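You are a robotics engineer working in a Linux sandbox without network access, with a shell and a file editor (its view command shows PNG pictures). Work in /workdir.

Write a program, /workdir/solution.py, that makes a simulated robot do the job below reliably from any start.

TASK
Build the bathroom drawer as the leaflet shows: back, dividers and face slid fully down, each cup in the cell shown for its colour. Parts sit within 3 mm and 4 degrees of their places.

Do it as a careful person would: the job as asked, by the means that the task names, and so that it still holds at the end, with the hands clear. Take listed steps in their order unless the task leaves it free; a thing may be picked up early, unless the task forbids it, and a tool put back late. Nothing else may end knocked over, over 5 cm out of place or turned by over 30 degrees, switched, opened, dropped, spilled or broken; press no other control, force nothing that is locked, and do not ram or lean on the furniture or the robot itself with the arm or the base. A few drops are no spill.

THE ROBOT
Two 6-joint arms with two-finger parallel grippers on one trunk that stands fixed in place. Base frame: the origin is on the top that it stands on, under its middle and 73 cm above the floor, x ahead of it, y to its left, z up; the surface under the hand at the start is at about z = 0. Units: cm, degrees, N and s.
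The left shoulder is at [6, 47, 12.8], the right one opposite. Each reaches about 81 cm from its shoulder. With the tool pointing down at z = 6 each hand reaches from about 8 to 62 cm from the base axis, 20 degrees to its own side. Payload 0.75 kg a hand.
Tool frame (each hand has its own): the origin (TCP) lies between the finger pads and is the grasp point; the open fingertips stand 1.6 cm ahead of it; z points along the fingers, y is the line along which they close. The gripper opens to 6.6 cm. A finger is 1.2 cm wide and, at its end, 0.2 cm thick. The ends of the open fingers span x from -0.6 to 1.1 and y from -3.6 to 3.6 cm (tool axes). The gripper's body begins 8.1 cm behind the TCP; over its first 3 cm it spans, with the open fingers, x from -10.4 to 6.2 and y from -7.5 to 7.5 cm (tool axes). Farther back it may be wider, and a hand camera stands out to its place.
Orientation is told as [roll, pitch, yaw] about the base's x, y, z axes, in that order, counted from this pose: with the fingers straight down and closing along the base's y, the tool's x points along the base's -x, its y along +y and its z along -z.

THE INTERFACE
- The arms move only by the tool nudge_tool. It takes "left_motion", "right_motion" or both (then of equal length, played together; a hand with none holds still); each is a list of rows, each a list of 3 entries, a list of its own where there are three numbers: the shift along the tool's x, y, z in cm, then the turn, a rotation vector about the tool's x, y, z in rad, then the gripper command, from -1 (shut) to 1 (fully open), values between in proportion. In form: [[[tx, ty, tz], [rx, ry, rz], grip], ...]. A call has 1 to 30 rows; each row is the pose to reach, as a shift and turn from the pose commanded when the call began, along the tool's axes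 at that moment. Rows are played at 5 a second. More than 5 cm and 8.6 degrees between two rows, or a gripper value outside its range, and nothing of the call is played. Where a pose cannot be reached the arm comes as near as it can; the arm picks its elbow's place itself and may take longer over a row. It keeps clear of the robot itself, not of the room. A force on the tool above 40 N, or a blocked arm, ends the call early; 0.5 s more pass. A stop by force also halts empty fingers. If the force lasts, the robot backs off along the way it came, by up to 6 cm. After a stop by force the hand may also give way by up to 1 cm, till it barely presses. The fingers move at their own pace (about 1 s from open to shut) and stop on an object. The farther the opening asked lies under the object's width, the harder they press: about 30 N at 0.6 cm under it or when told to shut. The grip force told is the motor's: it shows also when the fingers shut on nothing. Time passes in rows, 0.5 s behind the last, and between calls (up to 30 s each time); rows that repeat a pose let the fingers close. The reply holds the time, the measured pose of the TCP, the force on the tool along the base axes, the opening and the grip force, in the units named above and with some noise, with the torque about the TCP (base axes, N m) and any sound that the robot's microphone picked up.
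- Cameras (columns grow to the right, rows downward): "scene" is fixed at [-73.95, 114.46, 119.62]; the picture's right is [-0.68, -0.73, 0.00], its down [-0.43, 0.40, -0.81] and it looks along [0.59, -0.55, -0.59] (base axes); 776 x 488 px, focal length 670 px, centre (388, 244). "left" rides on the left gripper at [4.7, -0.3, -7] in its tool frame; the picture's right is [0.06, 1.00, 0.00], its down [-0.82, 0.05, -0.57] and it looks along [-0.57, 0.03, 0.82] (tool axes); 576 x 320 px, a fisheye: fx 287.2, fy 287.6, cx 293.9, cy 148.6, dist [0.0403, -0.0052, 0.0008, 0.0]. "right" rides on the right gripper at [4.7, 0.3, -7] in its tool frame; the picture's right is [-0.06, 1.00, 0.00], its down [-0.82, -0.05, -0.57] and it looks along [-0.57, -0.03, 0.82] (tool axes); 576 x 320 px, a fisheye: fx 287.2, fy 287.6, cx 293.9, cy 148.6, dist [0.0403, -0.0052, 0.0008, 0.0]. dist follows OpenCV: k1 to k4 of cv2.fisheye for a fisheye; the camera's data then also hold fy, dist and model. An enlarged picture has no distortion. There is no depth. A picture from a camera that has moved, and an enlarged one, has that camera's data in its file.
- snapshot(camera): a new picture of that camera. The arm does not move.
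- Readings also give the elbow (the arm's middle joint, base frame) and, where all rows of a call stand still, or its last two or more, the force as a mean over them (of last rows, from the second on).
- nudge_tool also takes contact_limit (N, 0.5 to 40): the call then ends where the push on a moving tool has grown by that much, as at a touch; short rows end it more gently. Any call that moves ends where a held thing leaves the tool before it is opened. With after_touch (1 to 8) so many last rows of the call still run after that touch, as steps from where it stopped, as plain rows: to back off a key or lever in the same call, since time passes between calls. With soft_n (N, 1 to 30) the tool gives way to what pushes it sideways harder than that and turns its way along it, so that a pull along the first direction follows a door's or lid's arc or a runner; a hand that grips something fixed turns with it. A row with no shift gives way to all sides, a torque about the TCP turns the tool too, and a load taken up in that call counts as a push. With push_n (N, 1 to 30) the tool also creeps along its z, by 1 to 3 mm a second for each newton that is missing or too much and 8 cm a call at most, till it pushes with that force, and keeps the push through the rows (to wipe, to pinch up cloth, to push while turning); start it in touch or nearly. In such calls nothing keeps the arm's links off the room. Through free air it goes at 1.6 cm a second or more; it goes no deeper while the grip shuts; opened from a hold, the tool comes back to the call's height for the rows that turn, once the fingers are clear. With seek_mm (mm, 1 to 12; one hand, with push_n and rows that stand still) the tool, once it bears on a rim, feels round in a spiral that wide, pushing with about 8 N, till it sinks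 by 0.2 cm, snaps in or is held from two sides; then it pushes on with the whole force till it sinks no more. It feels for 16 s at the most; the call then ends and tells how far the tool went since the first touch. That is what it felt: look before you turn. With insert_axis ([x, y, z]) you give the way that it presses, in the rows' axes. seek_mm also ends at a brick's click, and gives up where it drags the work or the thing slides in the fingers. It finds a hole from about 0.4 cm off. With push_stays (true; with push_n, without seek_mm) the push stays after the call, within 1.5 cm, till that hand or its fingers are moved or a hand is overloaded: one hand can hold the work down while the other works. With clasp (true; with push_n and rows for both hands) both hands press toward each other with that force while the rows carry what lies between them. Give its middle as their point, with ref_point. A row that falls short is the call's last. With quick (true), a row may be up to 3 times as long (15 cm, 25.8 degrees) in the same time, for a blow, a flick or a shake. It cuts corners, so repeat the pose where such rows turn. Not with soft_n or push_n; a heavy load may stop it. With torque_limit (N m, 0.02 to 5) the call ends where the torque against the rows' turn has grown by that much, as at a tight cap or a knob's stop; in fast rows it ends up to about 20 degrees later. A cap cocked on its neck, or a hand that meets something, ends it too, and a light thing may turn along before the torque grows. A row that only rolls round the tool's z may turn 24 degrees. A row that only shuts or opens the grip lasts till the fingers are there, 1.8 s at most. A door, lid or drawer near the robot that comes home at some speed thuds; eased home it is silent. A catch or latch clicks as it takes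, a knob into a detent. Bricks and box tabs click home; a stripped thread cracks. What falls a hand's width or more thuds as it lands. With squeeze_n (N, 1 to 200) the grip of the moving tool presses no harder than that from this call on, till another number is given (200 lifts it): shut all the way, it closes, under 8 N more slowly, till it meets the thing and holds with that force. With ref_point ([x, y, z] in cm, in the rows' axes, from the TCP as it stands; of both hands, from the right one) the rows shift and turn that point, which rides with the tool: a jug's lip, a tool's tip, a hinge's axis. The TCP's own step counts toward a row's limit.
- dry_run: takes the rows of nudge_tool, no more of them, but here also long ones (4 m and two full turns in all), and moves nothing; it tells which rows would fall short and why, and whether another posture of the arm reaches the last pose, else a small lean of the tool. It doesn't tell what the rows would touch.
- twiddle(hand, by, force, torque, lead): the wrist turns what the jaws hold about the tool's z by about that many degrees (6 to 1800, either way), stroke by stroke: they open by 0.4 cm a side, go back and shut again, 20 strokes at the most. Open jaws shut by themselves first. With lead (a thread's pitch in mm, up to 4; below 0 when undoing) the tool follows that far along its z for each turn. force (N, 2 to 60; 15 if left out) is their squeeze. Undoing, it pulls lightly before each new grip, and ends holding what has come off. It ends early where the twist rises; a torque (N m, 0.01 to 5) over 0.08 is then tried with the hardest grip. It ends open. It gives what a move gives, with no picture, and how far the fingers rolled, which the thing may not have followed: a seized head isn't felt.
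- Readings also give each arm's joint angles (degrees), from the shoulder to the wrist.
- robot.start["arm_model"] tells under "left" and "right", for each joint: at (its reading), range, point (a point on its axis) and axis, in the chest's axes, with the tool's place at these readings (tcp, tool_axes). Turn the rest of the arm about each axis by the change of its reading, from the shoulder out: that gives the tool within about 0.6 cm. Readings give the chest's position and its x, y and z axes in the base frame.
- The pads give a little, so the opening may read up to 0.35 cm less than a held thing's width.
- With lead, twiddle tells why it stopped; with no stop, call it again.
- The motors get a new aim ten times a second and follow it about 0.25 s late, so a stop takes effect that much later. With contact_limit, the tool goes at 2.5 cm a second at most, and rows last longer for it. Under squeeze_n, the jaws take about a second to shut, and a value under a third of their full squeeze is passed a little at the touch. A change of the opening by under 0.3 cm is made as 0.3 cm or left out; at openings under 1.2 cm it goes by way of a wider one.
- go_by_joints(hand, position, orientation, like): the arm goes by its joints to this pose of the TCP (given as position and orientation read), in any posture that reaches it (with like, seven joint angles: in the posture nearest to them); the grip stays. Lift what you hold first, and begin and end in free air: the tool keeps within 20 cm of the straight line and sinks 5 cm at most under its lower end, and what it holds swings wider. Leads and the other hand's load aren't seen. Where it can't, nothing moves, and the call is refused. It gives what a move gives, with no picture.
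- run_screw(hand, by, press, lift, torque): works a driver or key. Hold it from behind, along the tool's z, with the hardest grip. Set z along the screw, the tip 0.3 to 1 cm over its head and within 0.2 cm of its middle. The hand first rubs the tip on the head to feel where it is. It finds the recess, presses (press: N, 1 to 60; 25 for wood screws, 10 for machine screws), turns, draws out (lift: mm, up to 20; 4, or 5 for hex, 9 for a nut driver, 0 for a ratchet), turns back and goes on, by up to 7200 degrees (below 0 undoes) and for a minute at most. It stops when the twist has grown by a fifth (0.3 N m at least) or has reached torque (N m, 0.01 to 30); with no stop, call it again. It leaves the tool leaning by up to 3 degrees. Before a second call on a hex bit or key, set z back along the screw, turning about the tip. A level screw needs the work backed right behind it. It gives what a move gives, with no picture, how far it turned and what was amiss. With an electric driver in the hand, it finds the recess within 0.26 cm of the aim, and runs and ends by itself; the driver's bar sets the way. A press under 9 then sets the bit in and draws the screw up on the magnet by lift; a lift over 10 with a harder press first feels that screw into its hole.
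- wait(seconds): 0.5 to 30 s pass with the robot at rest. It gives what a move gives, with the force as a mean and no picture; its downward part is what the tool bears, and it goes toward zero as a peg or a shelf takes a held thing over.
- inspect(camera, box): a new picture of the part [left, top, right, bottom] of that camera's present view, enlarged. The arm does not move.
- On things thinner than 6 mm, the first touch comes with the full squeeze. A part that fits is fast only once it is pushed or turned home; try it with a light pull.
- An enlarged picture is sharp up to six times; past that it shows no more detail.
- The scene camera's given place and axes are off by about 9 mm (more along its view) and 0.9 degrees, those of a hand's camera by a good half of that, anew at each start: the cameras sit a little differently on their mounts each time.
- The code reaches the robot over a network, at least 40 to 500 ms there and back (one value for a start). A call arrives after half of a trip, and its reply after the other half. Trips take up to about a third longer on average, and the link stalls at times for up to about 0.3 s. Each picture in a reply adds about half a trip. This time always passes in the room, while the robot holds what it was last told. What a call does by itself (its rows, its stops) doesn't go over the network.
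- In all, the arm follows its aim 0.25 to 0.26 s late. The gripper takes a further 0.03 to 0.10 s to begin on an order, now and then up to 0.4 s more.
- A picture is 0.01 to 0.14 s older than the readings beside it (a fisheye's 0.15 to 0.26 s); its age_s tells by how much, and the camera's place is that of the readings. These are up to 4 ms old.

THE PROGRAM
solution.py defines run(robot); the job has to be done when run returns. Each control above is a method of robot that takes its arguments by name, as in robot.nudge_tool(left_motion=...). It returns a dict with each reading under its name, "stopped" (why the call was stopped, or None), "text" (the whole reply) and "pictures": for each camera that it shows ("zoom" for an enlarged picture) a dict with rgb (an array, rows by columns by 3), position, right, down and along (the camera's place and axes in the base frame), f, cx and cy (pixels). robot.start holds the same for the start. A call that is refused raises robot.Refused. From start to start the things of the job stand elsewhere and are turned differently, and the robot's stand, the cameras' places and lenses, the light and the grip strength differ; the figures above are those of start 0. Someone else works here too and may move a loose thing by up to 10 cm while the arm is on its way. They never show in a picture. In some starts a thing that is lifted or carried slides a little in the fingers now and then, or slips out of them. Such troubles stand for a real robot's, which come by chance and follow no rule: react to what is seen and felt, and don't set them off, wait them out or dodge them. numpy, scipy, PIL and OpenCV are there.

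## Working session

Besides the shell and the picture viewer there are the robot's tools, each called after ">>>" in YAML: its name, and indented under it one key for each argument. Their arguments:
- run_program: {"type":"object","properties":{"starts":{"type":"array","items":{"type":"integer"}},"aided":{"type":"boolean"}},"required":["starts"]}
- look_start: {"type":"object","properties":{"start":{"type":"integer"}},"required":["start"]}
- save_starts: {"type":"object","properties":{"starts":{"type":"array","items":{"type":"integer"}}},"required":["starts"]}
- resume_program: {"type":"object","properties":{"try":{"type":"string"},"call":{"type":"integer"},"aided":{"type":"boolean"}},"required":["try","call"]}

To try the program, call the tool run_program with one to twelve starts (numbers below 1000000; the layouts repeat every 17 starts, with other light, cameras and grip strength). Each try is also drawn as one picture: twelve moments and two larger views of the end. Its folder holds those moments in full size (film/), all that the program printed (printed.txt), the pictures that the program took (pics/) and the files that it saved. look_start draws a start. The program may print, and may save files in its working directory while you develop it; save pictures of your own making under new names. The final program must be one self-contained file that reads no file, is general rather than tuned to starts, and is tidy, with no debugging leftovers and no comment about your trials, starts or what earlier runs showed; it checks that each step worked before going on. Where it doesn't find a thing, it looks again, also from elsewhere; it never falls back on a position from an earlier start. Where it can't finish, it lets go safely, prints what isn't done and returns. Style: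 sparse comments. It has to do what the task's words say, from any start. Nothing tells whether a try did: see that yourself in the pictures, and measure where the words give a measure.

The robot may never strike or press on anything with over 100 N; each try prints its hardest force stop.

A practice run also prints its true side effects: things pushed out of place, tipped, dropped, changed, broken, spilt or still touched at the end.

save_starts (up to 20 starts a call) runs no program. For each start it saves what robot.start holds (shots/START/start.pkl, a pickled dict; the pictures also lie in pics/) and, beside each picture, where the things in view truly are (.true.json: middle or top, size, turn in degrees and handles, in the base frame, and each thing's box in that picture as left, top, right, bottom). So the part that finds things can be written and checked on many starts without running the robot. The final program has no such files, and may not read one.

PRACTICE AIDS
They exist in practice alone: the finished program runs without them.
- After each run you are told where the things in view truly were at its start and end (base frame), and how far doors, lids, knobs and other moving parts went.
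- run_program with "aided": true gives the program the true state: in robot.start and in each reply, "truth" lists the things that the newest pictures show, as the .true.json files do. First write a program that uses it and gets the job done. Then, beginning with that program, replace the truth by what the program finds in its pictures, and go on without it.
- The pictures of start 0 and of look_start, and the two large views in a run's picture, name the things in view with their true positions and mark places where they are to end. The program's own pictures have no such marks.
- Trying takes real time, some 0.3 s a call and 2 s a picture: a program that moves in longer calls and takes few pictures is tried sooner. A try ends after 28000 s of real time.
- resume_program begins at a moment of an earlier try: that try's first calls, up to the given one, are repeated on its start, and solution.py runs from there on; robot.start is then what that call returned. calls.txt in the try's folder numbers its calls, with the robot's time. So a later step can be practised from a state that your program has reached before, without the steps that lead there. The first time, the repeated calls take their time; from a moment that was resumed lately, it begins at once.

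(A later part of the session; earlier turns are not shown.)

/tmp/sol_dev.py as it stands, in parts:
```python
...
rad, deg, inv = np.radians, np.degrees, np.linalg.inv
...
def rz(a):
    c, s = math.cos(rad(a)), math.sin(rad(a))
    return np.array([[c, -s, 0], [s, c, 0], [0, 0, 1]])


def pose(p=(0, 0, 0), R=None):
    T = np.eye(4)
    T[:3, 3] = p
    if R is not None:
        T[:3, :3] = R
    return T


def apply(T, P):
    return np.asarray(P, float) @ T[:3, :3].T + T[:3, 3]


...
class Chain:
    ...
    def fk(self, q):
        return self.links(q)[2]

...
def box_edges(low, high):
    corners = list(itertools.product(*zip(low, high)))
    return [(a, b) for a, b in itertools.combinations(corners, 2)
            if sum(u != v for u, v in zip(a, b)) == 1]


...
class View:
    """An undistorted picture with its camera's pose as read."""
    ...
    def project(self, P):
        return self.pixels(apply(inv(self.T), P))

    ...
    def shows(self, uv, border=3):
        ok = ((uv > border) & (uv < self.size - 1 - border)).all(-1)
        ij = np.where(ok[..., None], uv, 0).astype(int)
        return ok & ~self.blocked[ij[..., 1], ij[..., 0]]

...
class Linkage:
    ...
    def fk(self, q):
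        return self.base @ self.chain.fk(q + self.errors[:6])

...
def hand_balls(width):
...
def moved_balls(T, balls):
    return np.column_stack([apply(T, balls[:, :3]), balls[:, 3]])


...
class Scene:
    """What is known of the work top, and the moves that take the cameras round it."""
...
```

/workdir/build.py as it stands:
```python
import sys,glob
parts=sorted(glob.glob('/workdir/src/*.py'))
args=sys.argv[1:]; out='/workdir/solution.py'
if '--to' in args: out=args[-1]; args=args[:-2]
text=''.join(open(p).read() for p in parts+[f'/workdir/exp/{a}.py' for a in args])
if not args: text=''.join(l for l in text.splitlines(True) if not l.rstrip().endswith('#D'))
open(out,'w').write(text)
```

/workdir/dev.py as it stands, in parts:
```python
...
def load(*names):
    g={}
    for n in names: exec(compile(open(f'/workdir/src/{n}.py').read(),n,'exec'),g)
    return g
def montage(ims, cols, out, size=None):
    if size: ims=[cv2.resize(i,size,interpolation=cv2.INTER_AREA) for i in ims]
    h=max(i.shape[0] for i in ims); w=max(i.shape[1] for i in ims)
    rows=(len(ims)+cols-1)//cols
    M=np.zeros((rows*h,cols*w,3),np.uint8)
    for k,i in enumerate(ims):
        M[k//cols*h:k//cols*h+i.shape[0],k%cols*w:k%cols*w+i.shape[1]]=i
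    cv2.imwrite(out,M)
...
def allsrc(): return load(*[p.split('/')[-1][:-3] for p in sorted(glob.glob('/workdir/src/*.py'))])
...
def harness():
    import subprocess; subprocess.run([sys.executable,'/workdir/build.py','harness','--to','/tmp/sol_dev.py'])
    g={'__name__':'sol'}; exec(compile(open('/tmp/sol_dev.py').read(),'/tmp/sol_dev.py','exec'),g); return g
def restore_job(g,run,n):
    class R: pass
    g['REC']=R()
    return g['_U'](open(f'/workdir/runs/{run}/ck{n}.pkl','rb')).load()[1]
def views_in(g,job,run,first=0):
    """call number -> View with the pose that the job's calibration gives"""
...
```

```bash
cd /workdir && cat > /tmp/q.py <<'E'
import sys; sys.path[:0]=['/workdir']
from dev import *
g=harness(); globals().update({k:v for k,v in g.items() if not k.startswith('__')})
run='018_start44'; job=restore_job(g,run,638)
start,log,X=pickle.load(open(f'runs/{run}/rec.pkl','rb'))
V=views_in(g,job,run); P=np.array([52.5,67,17.])
ims=[]
sc=View(start['pictures']['scene']); best=[sc]+sorted([v for v in V.values() if v.shows(v.project(P),30) and apply(inv(v.T),P)[2]>5],key=lambda v:np.linalg.norm(v.T[:3,3]-P))[:2]
for v in best:
    im=np.ascontiguousarray(v.rgb[...,::-1])
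    for z,c in ((17,(0,0,255)),(0,(255,0,0))):
        cv2.circle(im,tuple(v.project(np.array([52.5,67,z])).astype(int)),4,c,2)
    ims.append(im)
print(len(best)); montage(ims,3,'/tmp/m.png')
E
python /tmp/q.py
```

```text
1
```

View /tmp/m.png

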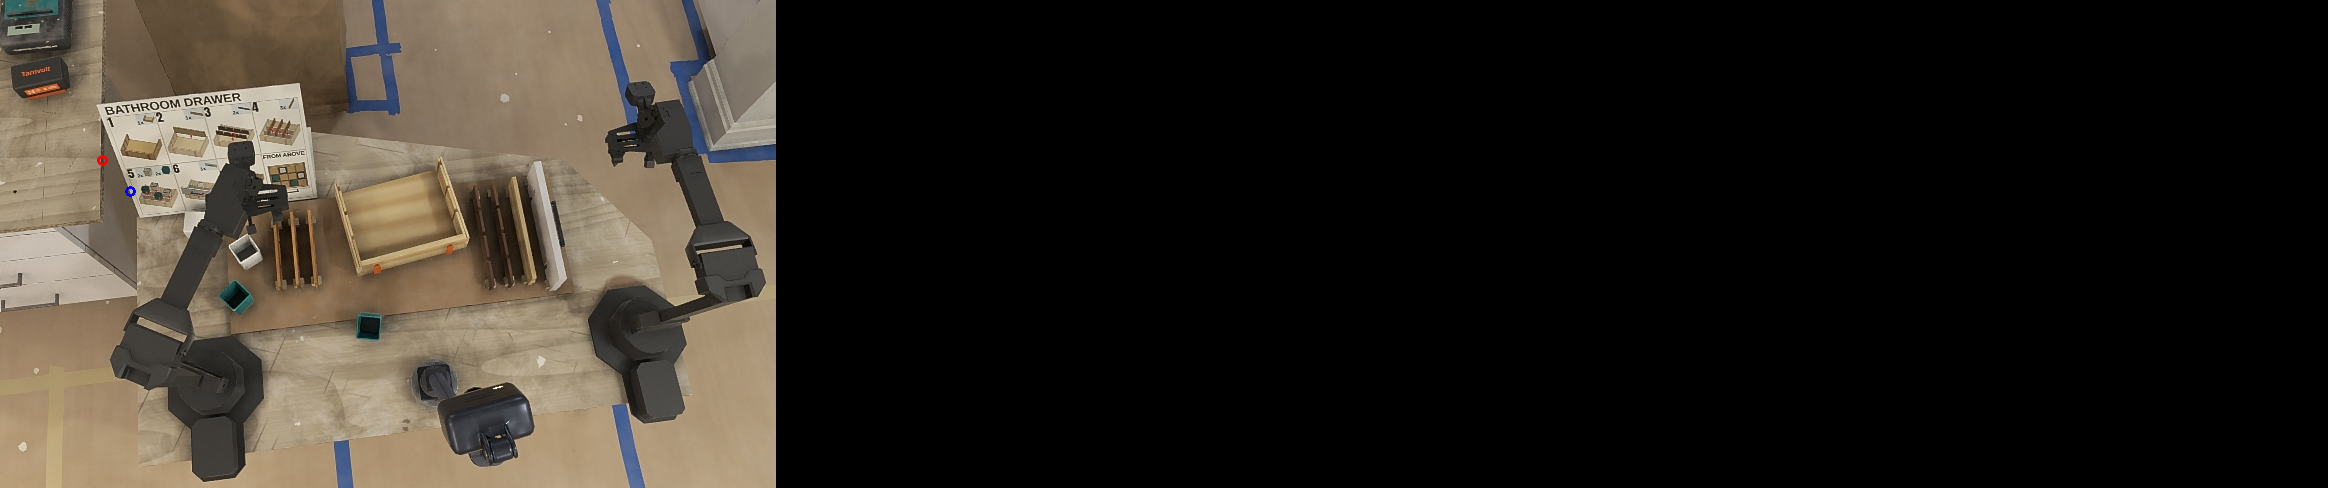

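```bash
cd /workdir && cat > /tmp/q.py <<'E'
import sys; sys.path[:0]=['/workdir']
from dev import *
g=allsrc(); globals().update({k:v for k,v in g.items() if not k.startswith('__')})
ims=[]
for s in (0,1,2,3,4,5,6,7,8,9,11,12,13,14,15,16):
    st=pickle.load(open(f'shots/{s}/start.pkl','rb')); v=View(st['pictures']['scene']); im=np.ascontiguousarray(v.rgb[...,::-1])
    for z,c in ((0,(255,0,0)),(17,(0,0,255))):
        P=np.array([(-10,65,z),(65,65,z),(65,-65,z),(-10,-65,z)],float)
        for a,b in zip(P[:-1],P[1:]):
            Q=a+np.outer(np.linspace(0,1,40),b-a); Q=Q[apply(inv(v.T),Q)[:,2]>5]
            if len(Q)>1: cv2.polylines(im,[v.project(Q).astype(np.int32)],False,c,2)
    cv2.putText(im,str(s),(10,40),0,1.3,(0,255,255),3); ims.append(im)
montage(ims,4,'/tmp/m.png',(480,302))
E
python /tmp/q.py
```

```text
(no output)
```

View /tmp/m.png

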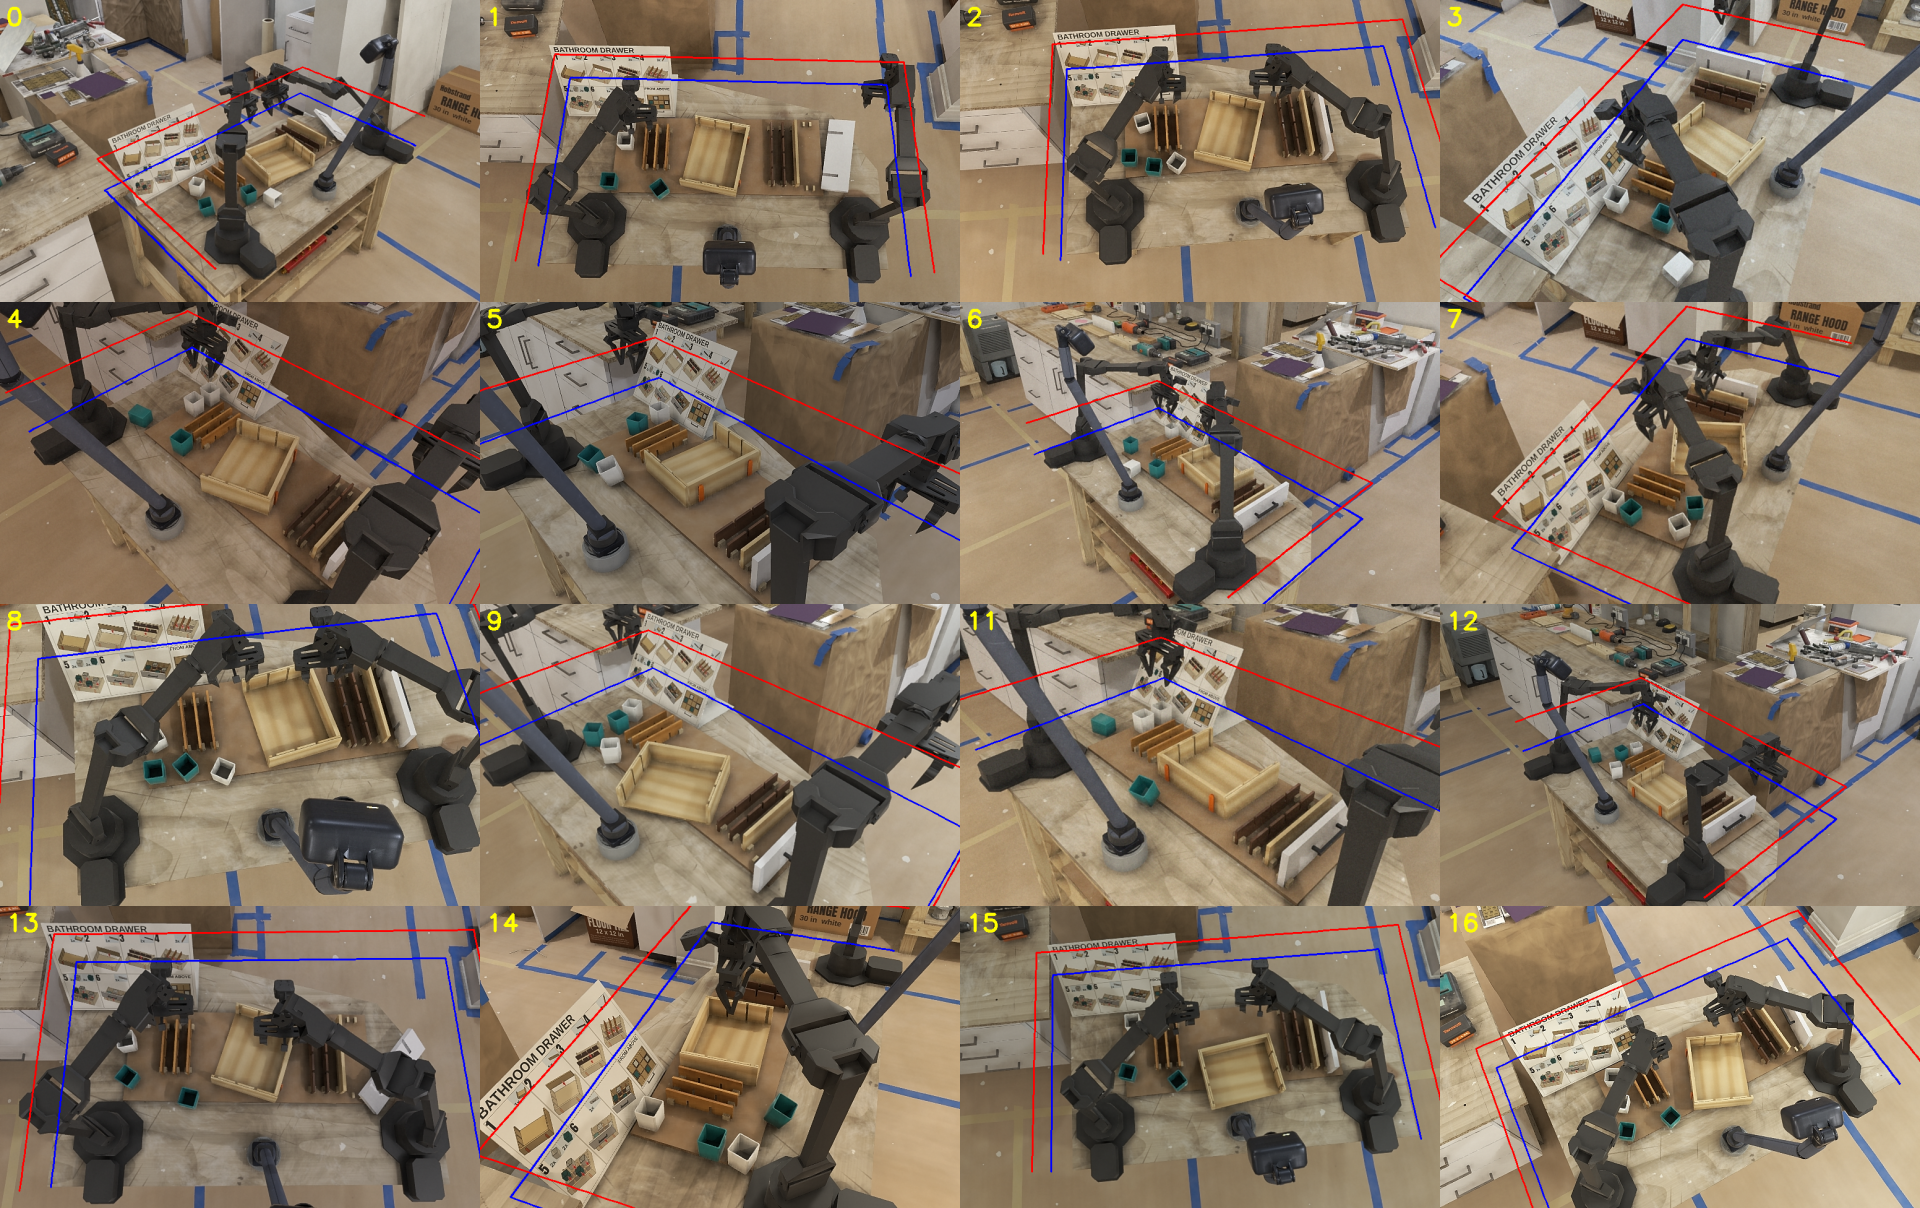

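```bash
cd /workdir && cat > /tmp/q.py <<'E'
import sys; sys.path[:0]=['/workdir']
from dev import *
g=allsrc(); globals().update({k:v for k,v in g.items() if not k.startswith('__')})
ims=[]
for s in (10,15,12,0):
    st=pickle.load(open(f'shots/{s}/start.pkl','rb')); v=View(st['pictures']['scene']); im=np.ascontiguousarray(v.rgb[...,::-1])
    tr=json.load(open(f'shots/{s}/pics/000_scene.true.json'))['things']
    b=[o for o in tr if 'board' in o['name']]; b=b[0] if b else dict(centre=[31.5,4],yaw=-90); B=pose([*b['centre'][:2],0],rz(b['yaw']+90))
    for box,c in ((((6,61,0),(70,130,18)),(0,0,255)),(((14,70,0),(70,130,30)),(255,0,255)),(((38,-10,0),(90,61,22)),(255,0,0))):
        for a,e in box_edges(*box):
            if a[2]==0 and e[2]==0: continue
            Q=apply(B,np.array(a)+np.outer(np.linspace(0,1,40),np.subtract(e,a))); Q=Q[apply(inv(v.T),Q)[:,2]>5]
            if len(Q)>1: cv2.polylines(im,[v.project(Q).astype(np.int32)],False,c,1)
    ims.append(im)
montage(ims,2,'/tmp/m.png')
E
python /tmp/q.py
```

```text
(no output)
```

View /tmp/m.png

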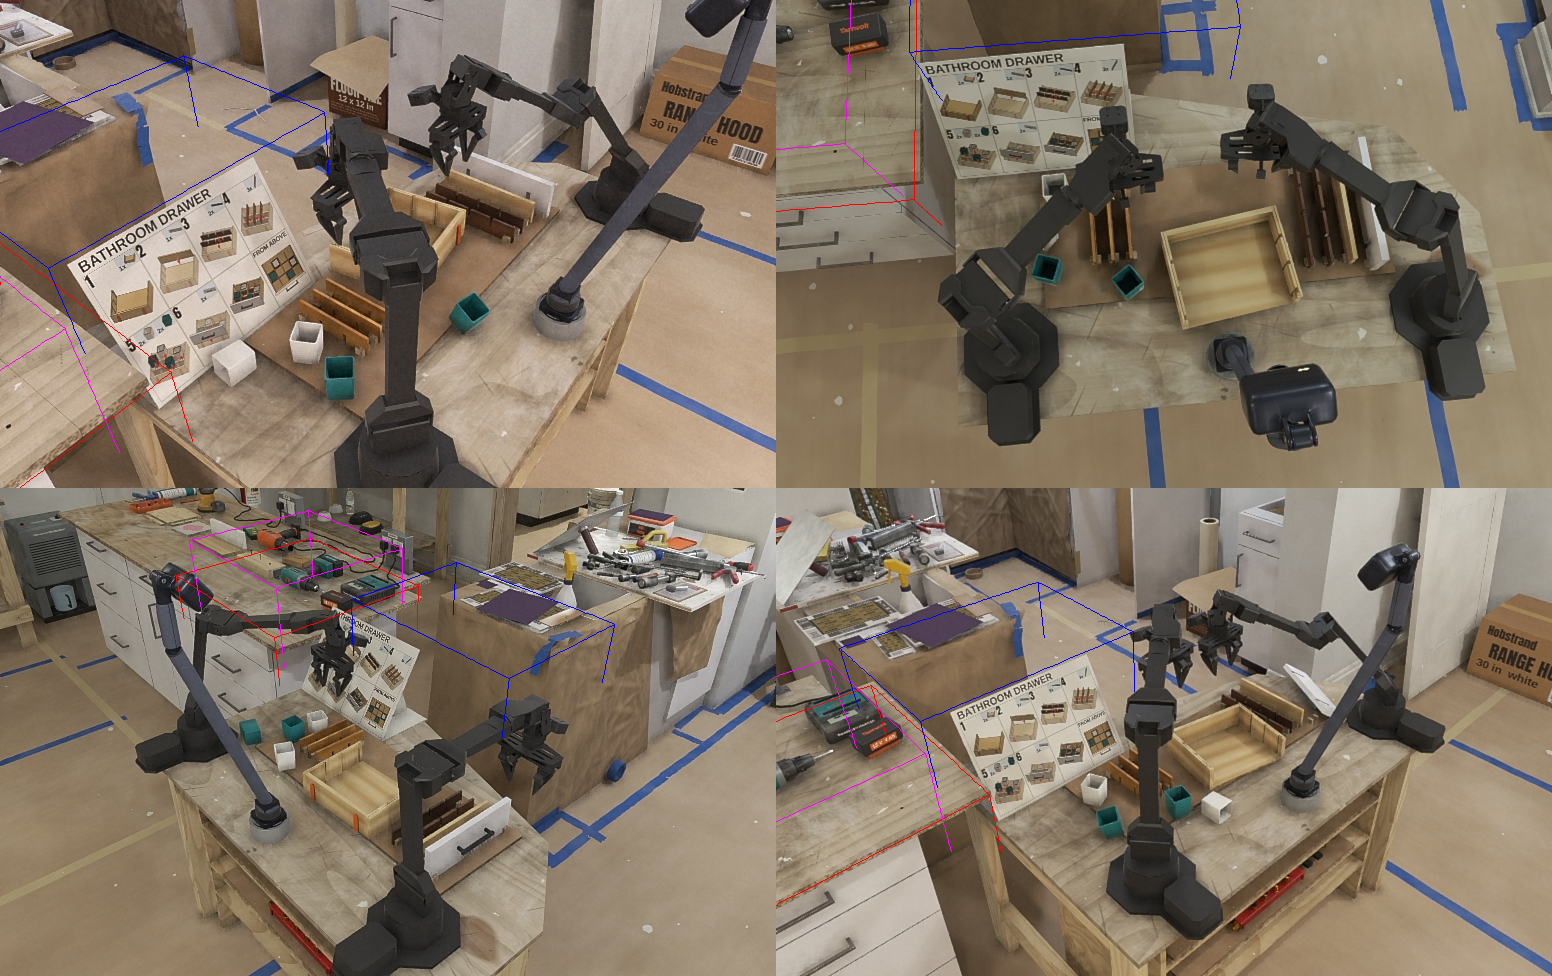

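```bash
cd /workdir && cat > /tmp/q.py <<'E'
import sys; sys.path[:0]=['/workdir']
from dev import *
g=allsrc(); globals().update({k:v for k,v in g.items() if not k.startswith('__')})
class R: pass
R.start=pickle.load(open('shots/0/start.pkl','rb')); s=Scene(R); arm=s.left
ok,bad=pickle.load(open('/tmp/okbad.pkl','rb'))
hb0=hand_balls(6.6)
def balls(q):
    b=moved_balls(arm.given.fk(q),hb0); b[:,:2]-=arm.given.shoulder[:2]; return b
B=np.array([balls(q) for q in bad]); O=np.array([balls(q) for q in ok])
def d(X,Rr,H,cx=0):
    r=np.hypot(X[...,0]-cx,X[...,1]); return (np.hypot(np.maximum(r-Rr,0),np.maximum(X[...,2]-H,0))-X[...,3]).min(1)
res=[]
for Rr in np.arange(0,15,1.):
  for H in np.arange(-6,14,1.):
    for cx in (-1,0,1):
      b,o=d(B,Rr,H,cx),d(O,Rr,H,cx); t=np.percentile(b,92); res.append(((o<t).sum(),Rr,H,cx,t))
print(np.array(sorted(res)[:6]))
_,Rr,H,cx,t=sorted(res)[0]; print(np.sort(d(B,Rr,H,cx)).round(1)); print(np.sort(d(O,Rr,H,cx))[:40].round(1))
def box(X,a,b,H,cx=0): return (np.linalg.norm(np.maximum(np.stack([abs(X[...,0]-cx)-a,abs(X[...,1])-b,X[...,2]-H],-1),0),axis=-1)-X[...,3]).min(1)
res=[]
for a in np.arange(4,14,1.):
  for H in np.arange(-2,12,1.):
      b,o=box(B,a,a,H),box(O,a,a,H); t=np.percentile(b,92); res.append(((o<t).sum(),a,H,t))
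print(np.array(sorted(res)[:4]))
E
python /tmp/q.py
```

```text
[[110.      5.      8.      0.      6.312]
 [117.      3.      7.      0.      8.501]
 [120.      4.      7.      0.      7.659]
 [122.      2.      6.      0.      9.802]
 [122.      4.      7.     -1.      8.353]
 [122.      6.      8.     -1.      6.202]]
[1.8 1.8 2.8 3.  3.  3.1 3.3 3.8 3.9 3.9 4.1 4.3 4.6 4.6 4.6 4.7 4.9 4.9 5.  5.  5.  5.  5.1 5.1 5.1 5.2 5.2 5.3 5.4 5.4 5.4 5.5 5.5 5.6 5.6 5.6 5.6 5.7 5.7 5.7 5.8 5.8
 5.8 5.9 5.9 5.9 6.  6.  6.  6.1 6.1 6.1 6.1 6.1 6.2 6.2 6.2 6.2 6.2 6.2 6.3 6.3 6.3 6.3 6.7 7.4 7.5 8.  9.5]
[2.4 2.6 3.1 3.1 3.2 3.3 3.7 3.8 3.8 3.8 3.9 4.  4.1 4.1 4.3 4.4 4.4 4.4 4.5 4.5 4.6 4.6 4.6 4.7 4.7 4.7 4.7 4.7 4.8 4.8 4.8 4.8 4.8 5.  5.  5.1 5.1 5.1 5.1 5.1]
[[153.      4.      7.      7.317]
 [154.      4.      8.      6.892]
 [159.      5.      8.      6.07 ]
 [160.      4.      6.      7.908]]
```

```bash
cd /workdir && ls && wc -l src/*.py && cat src/a_geom.py src/c_parts.py
```

```text
__pycache__
brief.py
build.py
calls.py
dev.py
ed.py
exp
mont.py
pics
resume.txt
runs
shots
solution.py
src
start0
view
   156 src/a_geom.py
   362 src/b_vision.py
   132 src/c_parts.py
   276 src/d_arm.py
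   165 src/e_plan.py
   218 src/f_scene.py
   262 src/g_grasp.py
   226 src/h_find.py
   259 src/i_handle.py
   206 src/j_job.py
  2262 total
import contextlib
import copy
import functools
import heapq
import itertools
import math

import cv2
import numpy as np
from scipy.spatial.transform import Rotation

# ---------------------------------------------------------------- geometry

EX, EY, EZ = np.eye(3)
DOWN = np.diag([-1.0, 1.0, -1.0])
rad, deg, inv = np.radians, np.degrees, np.linalg.inv


def unit(v):
    v = np.asarray(v, float)
    return v / (np.linalg.norm(v) + 1e-12)


def rot(v):
    return cv2.Rodrigues(np.asarray(v, float).reshape(3, 1))[0]


def rotvec(R):
    return Rotation.from_matrix(R).as_rotvec()


def rx(a):
    c, s = math.cos(rad(a)), math.sin(rad(a))
    return np.array([[1, 0, 0], [0, c, -s], [0, s, c]])


def ry(a):
    c, s = math.cos(rad(a)), math.sin(rad(a))
    return np.array([[c, 0, s], [0, 1, 0], [-s, 0, c]])


def rz(a):
    c, s = math.cos(rad(a)), math.sin(rad(a))
    return np.array([[c, -s, 0], [s, c, 0], [0, 0, 1]])


def pose(p=(0, 0, 0), R=None):
    T = np.eye(4)
    T[:3, 3] = p
    if R is not None:
        T[:3, :3] = R
    return T


def apply(T, P):
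    return np.asarray(P, float) @ T[:3, :3].T + T[:3, 3]


def shifted(T, d):
    return pose(T[:3, 3] + d, T[:3, :3])


def gap(A, B):
    """Distance in cm and angle in degrees between two poses."""
    c = (np.trace(A[:3, :3].T @ B[:3, :3]) - 1) / 2
    return float(np.linalg.norm(A[:3, 3] - B[:3, 3])), math.degrees(math.acos(max(-1, min(1, c))))


def blend(A, B, t):
    R = A[:3, :3] @ rot(t * rotvec(A[:3, :3].T @ B[:3, :3]))
    return pose(A[:3, 3] + t * (B[:3, 3] - A[:3, 3]), R)


def yaw_of(T):
    return math.degrees(math.atan2(T[1, 0], T[0, 0]))


def tilt_of(T):
    return math.degrees(math.acos(max(-1, min(1, T[2, 2]))))


def wrap(a, period=360):
    return (a + period / 2) % period - period / 2


def axes_zy(z, y):
    z = unit(z)
    y = unit(y - z * np.dot(y, z))
    return np.column_stack([np.cross(y, z), y, z])


def tool_pose(position, orientation):
    r, p, y = orientation
    return pose(position, rz(y) @ ry(p) @ rx(r) @ DOWN)


def tool_angles(T):
    return Rotation.from_matrix(T[:3, :3] @ DOWN).as_euler("xyz", degrees=True)


class Chain:
    """Kinematics of one arm; joints as read, without the dummy third one."""

    def __init__(self, model, chest):
        keep = [0, 1, 3, 4, 5, 6]
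        points = np.array(model["point"], float)
        self.limits = np.array(model["range"], float)[keep]
        self.shoulder = points[1] + np.asarray(chest, float)
        self.sign = float(np.sign(model["axis"][0][2]))
        self.upper = np.linalg.norm(points[3] - points[1])
        self.fore = np.linalg.norm(points[5] - points[3])
        self.hand = np.linalg.norm(np.array(model["tcp"]) - points[5])
        d = rz(-self.sign * model["at"][0]) @ (points[3] - points[1])
        self.crank = math.degrees(math.atan2(d[0], d[2])) - model["at"][1]

    def links(self, q):
        s = self.sign
        R1 = rz(s * q[0])
        elbow = self.shoulder + R1 @ ry(q[1] + self.crank)[:, 2] * self.upper
        R3 = R1 @ ry(q[1] + q[2])
        wrist = elbow + R3[:, 2] * self.fore
        R = R3 @ rz(s * q[3]) @ ry(q[4]) @ rz(s * q[5])
        return elbow, wrist, pose(wrist + R[:, 2] * self.hand, R)

    def fk(self, q):
        return self.links(q)[2]

    def solve(self, T, margin=3.0):
        s = self.sign
        d = T[:3, 3] - T[:3, 2] * self.hand - self.shoulder
        r, dist = math.hypot(d[0], d[1]), np.linalg.norm(d)
        c = (dist ** 2 - self.upper ** 2 - self.fore ** 2) / (2 * self.upper * self.fore)
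        if abs(c) >= math.cos(rad(4 * margin)):
            return []
        bend = math.acos(c)
        lift = math.atan2(r, d[2]) - math.atan2(self.fore * math.sin(bend), self.upper + self.fore * c)
        q1 = math.degrees(math.atan2(d[1], d[0]))
        q2 = math.degrees(lift) - self.crank
        q3 = math.degrees(bend) + self.crank
        W = (rz(q1) @ ry(q2 + q3)).T @ T[:3, :3]
        q5 = math.degrees(math.acos(max(-1, min(1, W[2, 2]))))
        q4 = math.degrees(math.atan2(W[1, 2], W[0, 2]))
        q6 = math.degrees(math.atan2(W[2, 1], -W[2, 0]))
        found = [np.array([s * q1, q2, q3, s * q4, q5, s * q6]),
                 np.array([s * q1, q2, q3, s * wrap(q4 + 180), -q5, s * wrap(q6 + 180)])]
        return [q for q in found if self.room(q) >= margin]

    def room(self, q):
        return float(min((q - self.limits[:, 0]).min(), (self.limits[:, 1] - q).min()))

    def ik(self, T, near=None, margin=3.0):
        found = self.solve(T, margin)
        if near is None:
            found = [q for q in found if q[4] > 0]
            return found[0] if found else None
        return min(found, key=lambda q: np.abs(q - near).max(), default=None)


# ---------------------------------------------------------------- the kit, measured in cm

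BOARD_TOP = 1.2
FLOOR, RIM, PITCH = 0.6, 7.0, 6.05
LONG_ROWS, BACK_ROW, MIDDLE_ROW = (6.95, 13.0), 19.2, 9.975


def mirrored(items, signs=(-1, 1, 1)):
    return list(items) + [np.array(item) * signs for item in items]


def make_shell():
    """Origin: bottom middle of the outer front; y runs to the back."""
    wide, deep, inner, slot, front = 13.0, 20.7, 11.8, 12.3, 1.2
    cuts = [0] + [y + s * w for y, w in zip(LONG_ROWS + (BACK_ROW,), (0.33, 0.33, 0.48)) for s in (-1, 1)] + [deep]
    boxes = [((slot, 0, 0), (wide, deep, RIM - 0.2)), ((slot + 0.2, 0, 0), (wide, deep, RIM)),
             ((7.95, -0.6, 0), (9.05, 0, 4.6))]
    edges = [((wide, 0, RIM), (wide, deep, RIM)), ((wide, 0, 0), (wide, deep, 0)),
             ((wide, 0, 0), (wide, 0, RIM)), ((wide, deep, 0), (wide, deep, RIM)),
             ((inner, front, FLOOR), (inner, front, RIM)), ((inner, deep, FLOOR), (inner, deep, RIM)),
             ((inner, 0, RIM), (wide, 0, RIM)), ((inner, deep, RIM), (wide, deep, RIM)),
             ((7.7, -0.6, 0), (7.7, -0.6, 4.5)), ((9.3, -0.6, 0), (9.3, -0.6, 4.5)), ((7.7, -0.6, 0), (9.3, -0.6, 0))]
    for k, (a, b) in enumerate(zip(cuts[::2], cuts[1::2])):
        top_a, top_b = a + 0.2 * (k > 0), b - 0.2 * (k < 3)
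        boxes += [((inner, a, 0), (slot + 0.1, b, RIM - 0.2)), ((inner, top_a, 0), (slot, top_b, RIM))]
        if k < 3:
            edges += [((inner, max(top_a, front), RIM), (inner, top_b, RIM)), ((slot, top_a, RIM), (slot, top_b, RIM)),
                      ((inner, b, FLOOR), (inner, b, RIM - 0.2)), ((inner, max(a, front), FLOOR), (inner, b, FLOOR))]
        if k > 0:
            edges.append(((inner, a, FLOOR), (inner, a, RIM - 0.2)))
    across = [(inner, 0, RIM), (inner, front, RIM), (wide, 0, 0), (wide, deep, 0), (inner, deep, FLOOR),
              (inner, front, FLOOR)]
    middle = [((-wide, 0, 0), (wide, deep, FLOOR)), ((-inner, 0, 0), (inner, front, RIM))]
    walls = [((inner, 0, 0), (wide, deep, RIM)), ((7.7, -0.6, 0), (9.3, 0, 5.3))]
    return Body(mirrored(boxes) + middle, mirrored(edges) + [((-x, y, z), (x, y, z)) for x, y, z in across],
                solid=mirrored(walls) + middle)


def make_divider(half, slots, slotted_top):
    """Origin: middle of the bottom edge."""
    t, height = 0.3, 4.5
    xs = [-half] + [c + s * 0.34 for c in slots for s in (-1, 1)] + [half]
    plain, slotted = (0, height) if slotted_top else (height, 0)
    root, mouth = (slotted + (plain - slotted) * d / height for d in (2.3, 0.2))
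    boxes = [((-half, -t, plain), (half, t, root))]
    edges = [((-half, t, plain), (half, t, plain)), ((-half, t, 0), (-half, t, height)), ((half, t, 0), (half, t, height))]
    for a, b in zip(xs[::2], xs[1::2]):
        boxes.append(((a, -t, 0), (b, t, height)))
        edges.append(((a + 0.2 * (a > -half), t, slotted), (b - 0.2 * (b < half), t, slotted)))
    for a, b in zip(xs[1:-1:2], xs[2:-1:2]):
        edges += [((a, t, mouth), (a, t, root)), ((b, t, mouth), (b, t, root)), ((a, t, root), (b, t, root))]
    ends = [((x, -t, z), (x, t, z)) for x in (-half, half) for z in (0, height)]
    return Body(boxes, mirrored(edges, (1, -1, 1)) + ends, solid=[((-half, -t, 0), (half, t, height))])


def make_face():
    """Origin: middle of the bottom edge of the side that meets the shell."""
    panel, bar = ((-14, -1.6, 0), (14, 0, 9.5)), ((-5.5, -4.1, 4.9), (5.5, -3.3, 5.7))
    slot = [((7.96, 0, 0.6), (7.96, 0, 5.5)), ((9.04, 0, 0.6), (9.04, 0, 5.5)), ((7.96, 0, 5.5), (9.04, 0, 5.5))]
    return Body([panel, bar] + mirrored([((4.4, -3.4, 4.95), (5.1, -1.6, 5.65))]),
                box_edges(*panel) + box_edges(*bar) + mirrored(slot))


def rounded_edge(a, b, radius, first, last, facets):
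    """Outline edges of a quarter round that runs from a to b between two faces with these normals."""
    normals = [unit(np.multiply(first, math.cos(t)) + np.multiply(last, math.sin(t)))
               for t in np.linspace(0, math.pi / 2, 2 * facets + 1)]
    return [np.array([a + radius * n, b + radius * n, before, after])
            for before, n, after in zip(normals[::2], normals[1::2], normals[2::2])]


def make_cup():
    """Origin: middle of the bottom."""
    lip, out = ((2.47, -2.09, 6.13), (2.47, 2.09, 6.13)), np.array([1, 0, -0.033])
    outline = rounded_edge(*lip, 0.17, out, EZ, 2) + rounded_edge(*lip, 0.17, -out, EZ, 2)
    outline += rounded_edge((2.06, -1.83, 0.37), (2.06, 1.83, 0.37), 0.37, out, -EZ, 2)
    outline += rounded_edge((1.89, 1.89, 0.4), (2.08, 2.08, 6), 0.55, out, rz(90) @ out, 3)
    wall = [np.array(((x - 0.1, 0.15 - x, z0), (x, x - 0.15, z1)))
            for z0, z1, x in ((0.2, 2, 2.3), (2, 4, 2.39), (4, 6.15, 2.48))]
    turns = [rz(90 * k).T for k in range(4)]
    return Body([((-2.2, -2.2, 0.1), (2.2, 2.2, 0.4))] + [box @ turn for turn in turns for box in wall], [], 0.4,
                [edge @ turn for turn in turns for edge in outline], [((-2.58, -2.58, 0), (2.58, 2.58, 6.2))])


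def make_leaflet():
    """Origin: middle of the foot; x to the reader's right, y up the sheet."""
    def frame(x0, y0, x1, y1):
        c = [(x0, y0, 0), (x1, y0, 0), (x1, y1, 0), (x0, y1, 0)]
        return list(zip(c, c[1:] + c[:1]))
    lines = [((x, 0.7, 0), (x, 27.2, 0)) for x in (-10.2, -0.15, 9.85)] + [((-20, 13.95, 0), (20, 13.95, 0))]
    drawing = frame(10.65, 3.72, 19.2, 10.52) + [((13.15, 2.5, 0), (16.7, 2.5, 0)), ((10.3, 3.2, 0), (19.5, 3.2, 0))]
    return Body([((-21, 0, -0.6), (21, 30, -0.1))], frame(-21, 0, 21, 30) + lines + drawing * 3, 1.0,
                solid=[((-21, 0, -6), (21, 30, 0))])


def make_fingers(width):
    """The fingertips' outline as the hand's own camera sees it, in the tool frame."""
    y = width / 2 - 0.01
    edges = [((0.83, y, 1.61), (-0.15, y, 1.61)), ((0.83, y + 0.22, 1.61), (1.43, y + 1.53, -1.39)),
             ((-0.15, y, 1.61), (-1.97, y + 0.51, -3.39))]
    return Body([((0, 0, -30), (0.1, 0.1, -29))], mirrored(edges, (1, -1, 1)), 0.3)


SHELL, FACE, CUP, LEAFLET = make_shell(), make_face(), make_cup(), make_leaflet()
LONG = make_divider(12.25, (-PITCH, 0, PITCH), True)
SHORT = make_divider(8.7, (-PITCH / 2, PITCH / 2), False)
BACK = Body([((-12.25, -0.45, 0), (12.25, 0.45, 6.4))], box_edges((-12.25, -0.45, 0), (12.25, 0.45, 6.4)))

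# Where each plate's rack stands on the board.
RACKS = [("back", BACK, (0, -28.83)), ("long divider", LONG, (0, -20.03)), ("long divider", LONG, (0, -24.33)),
         ("short divider", SHORT, (2, 19.03)), ("short divider", SHORT, (2, 23.03)),
         ("short divider", SHORT, (2, 27.03)), ("face", FACE, (0, -33.3))]


def make_board():
    slab, blocks = ((-15, -39, 0), (15, 39, BOARD_TOP)), []
    for _, body, (x, y) in RACKS:
        (_, near, _), (half, far, _) = body.boxes[0]
        for end in (x - half + 1.4, x + half - 1.4):
            for a, b in ((far + 0.09, far + 0.86), (near - 0.86, near - 0.09)):
                blocks.append(((end - 0.9, y + a, BOARD_TOP), (end + 0.9, y + b, BOARD_TOP + 1.6)))
    edges = [e for box in [slab] + blocks for e in box_edges(*box) if min(e[0][2], e[1][2]) == box[1][2]]
    return Body([slab] + blocks, edges, 0.7)


BOARD = make_board()


def cell_middle(column, row):
    return np.array([(column - 1.5) * PITCH, MIDDLE_ROW + (row - 1) * PITCH, FLOOR])
```

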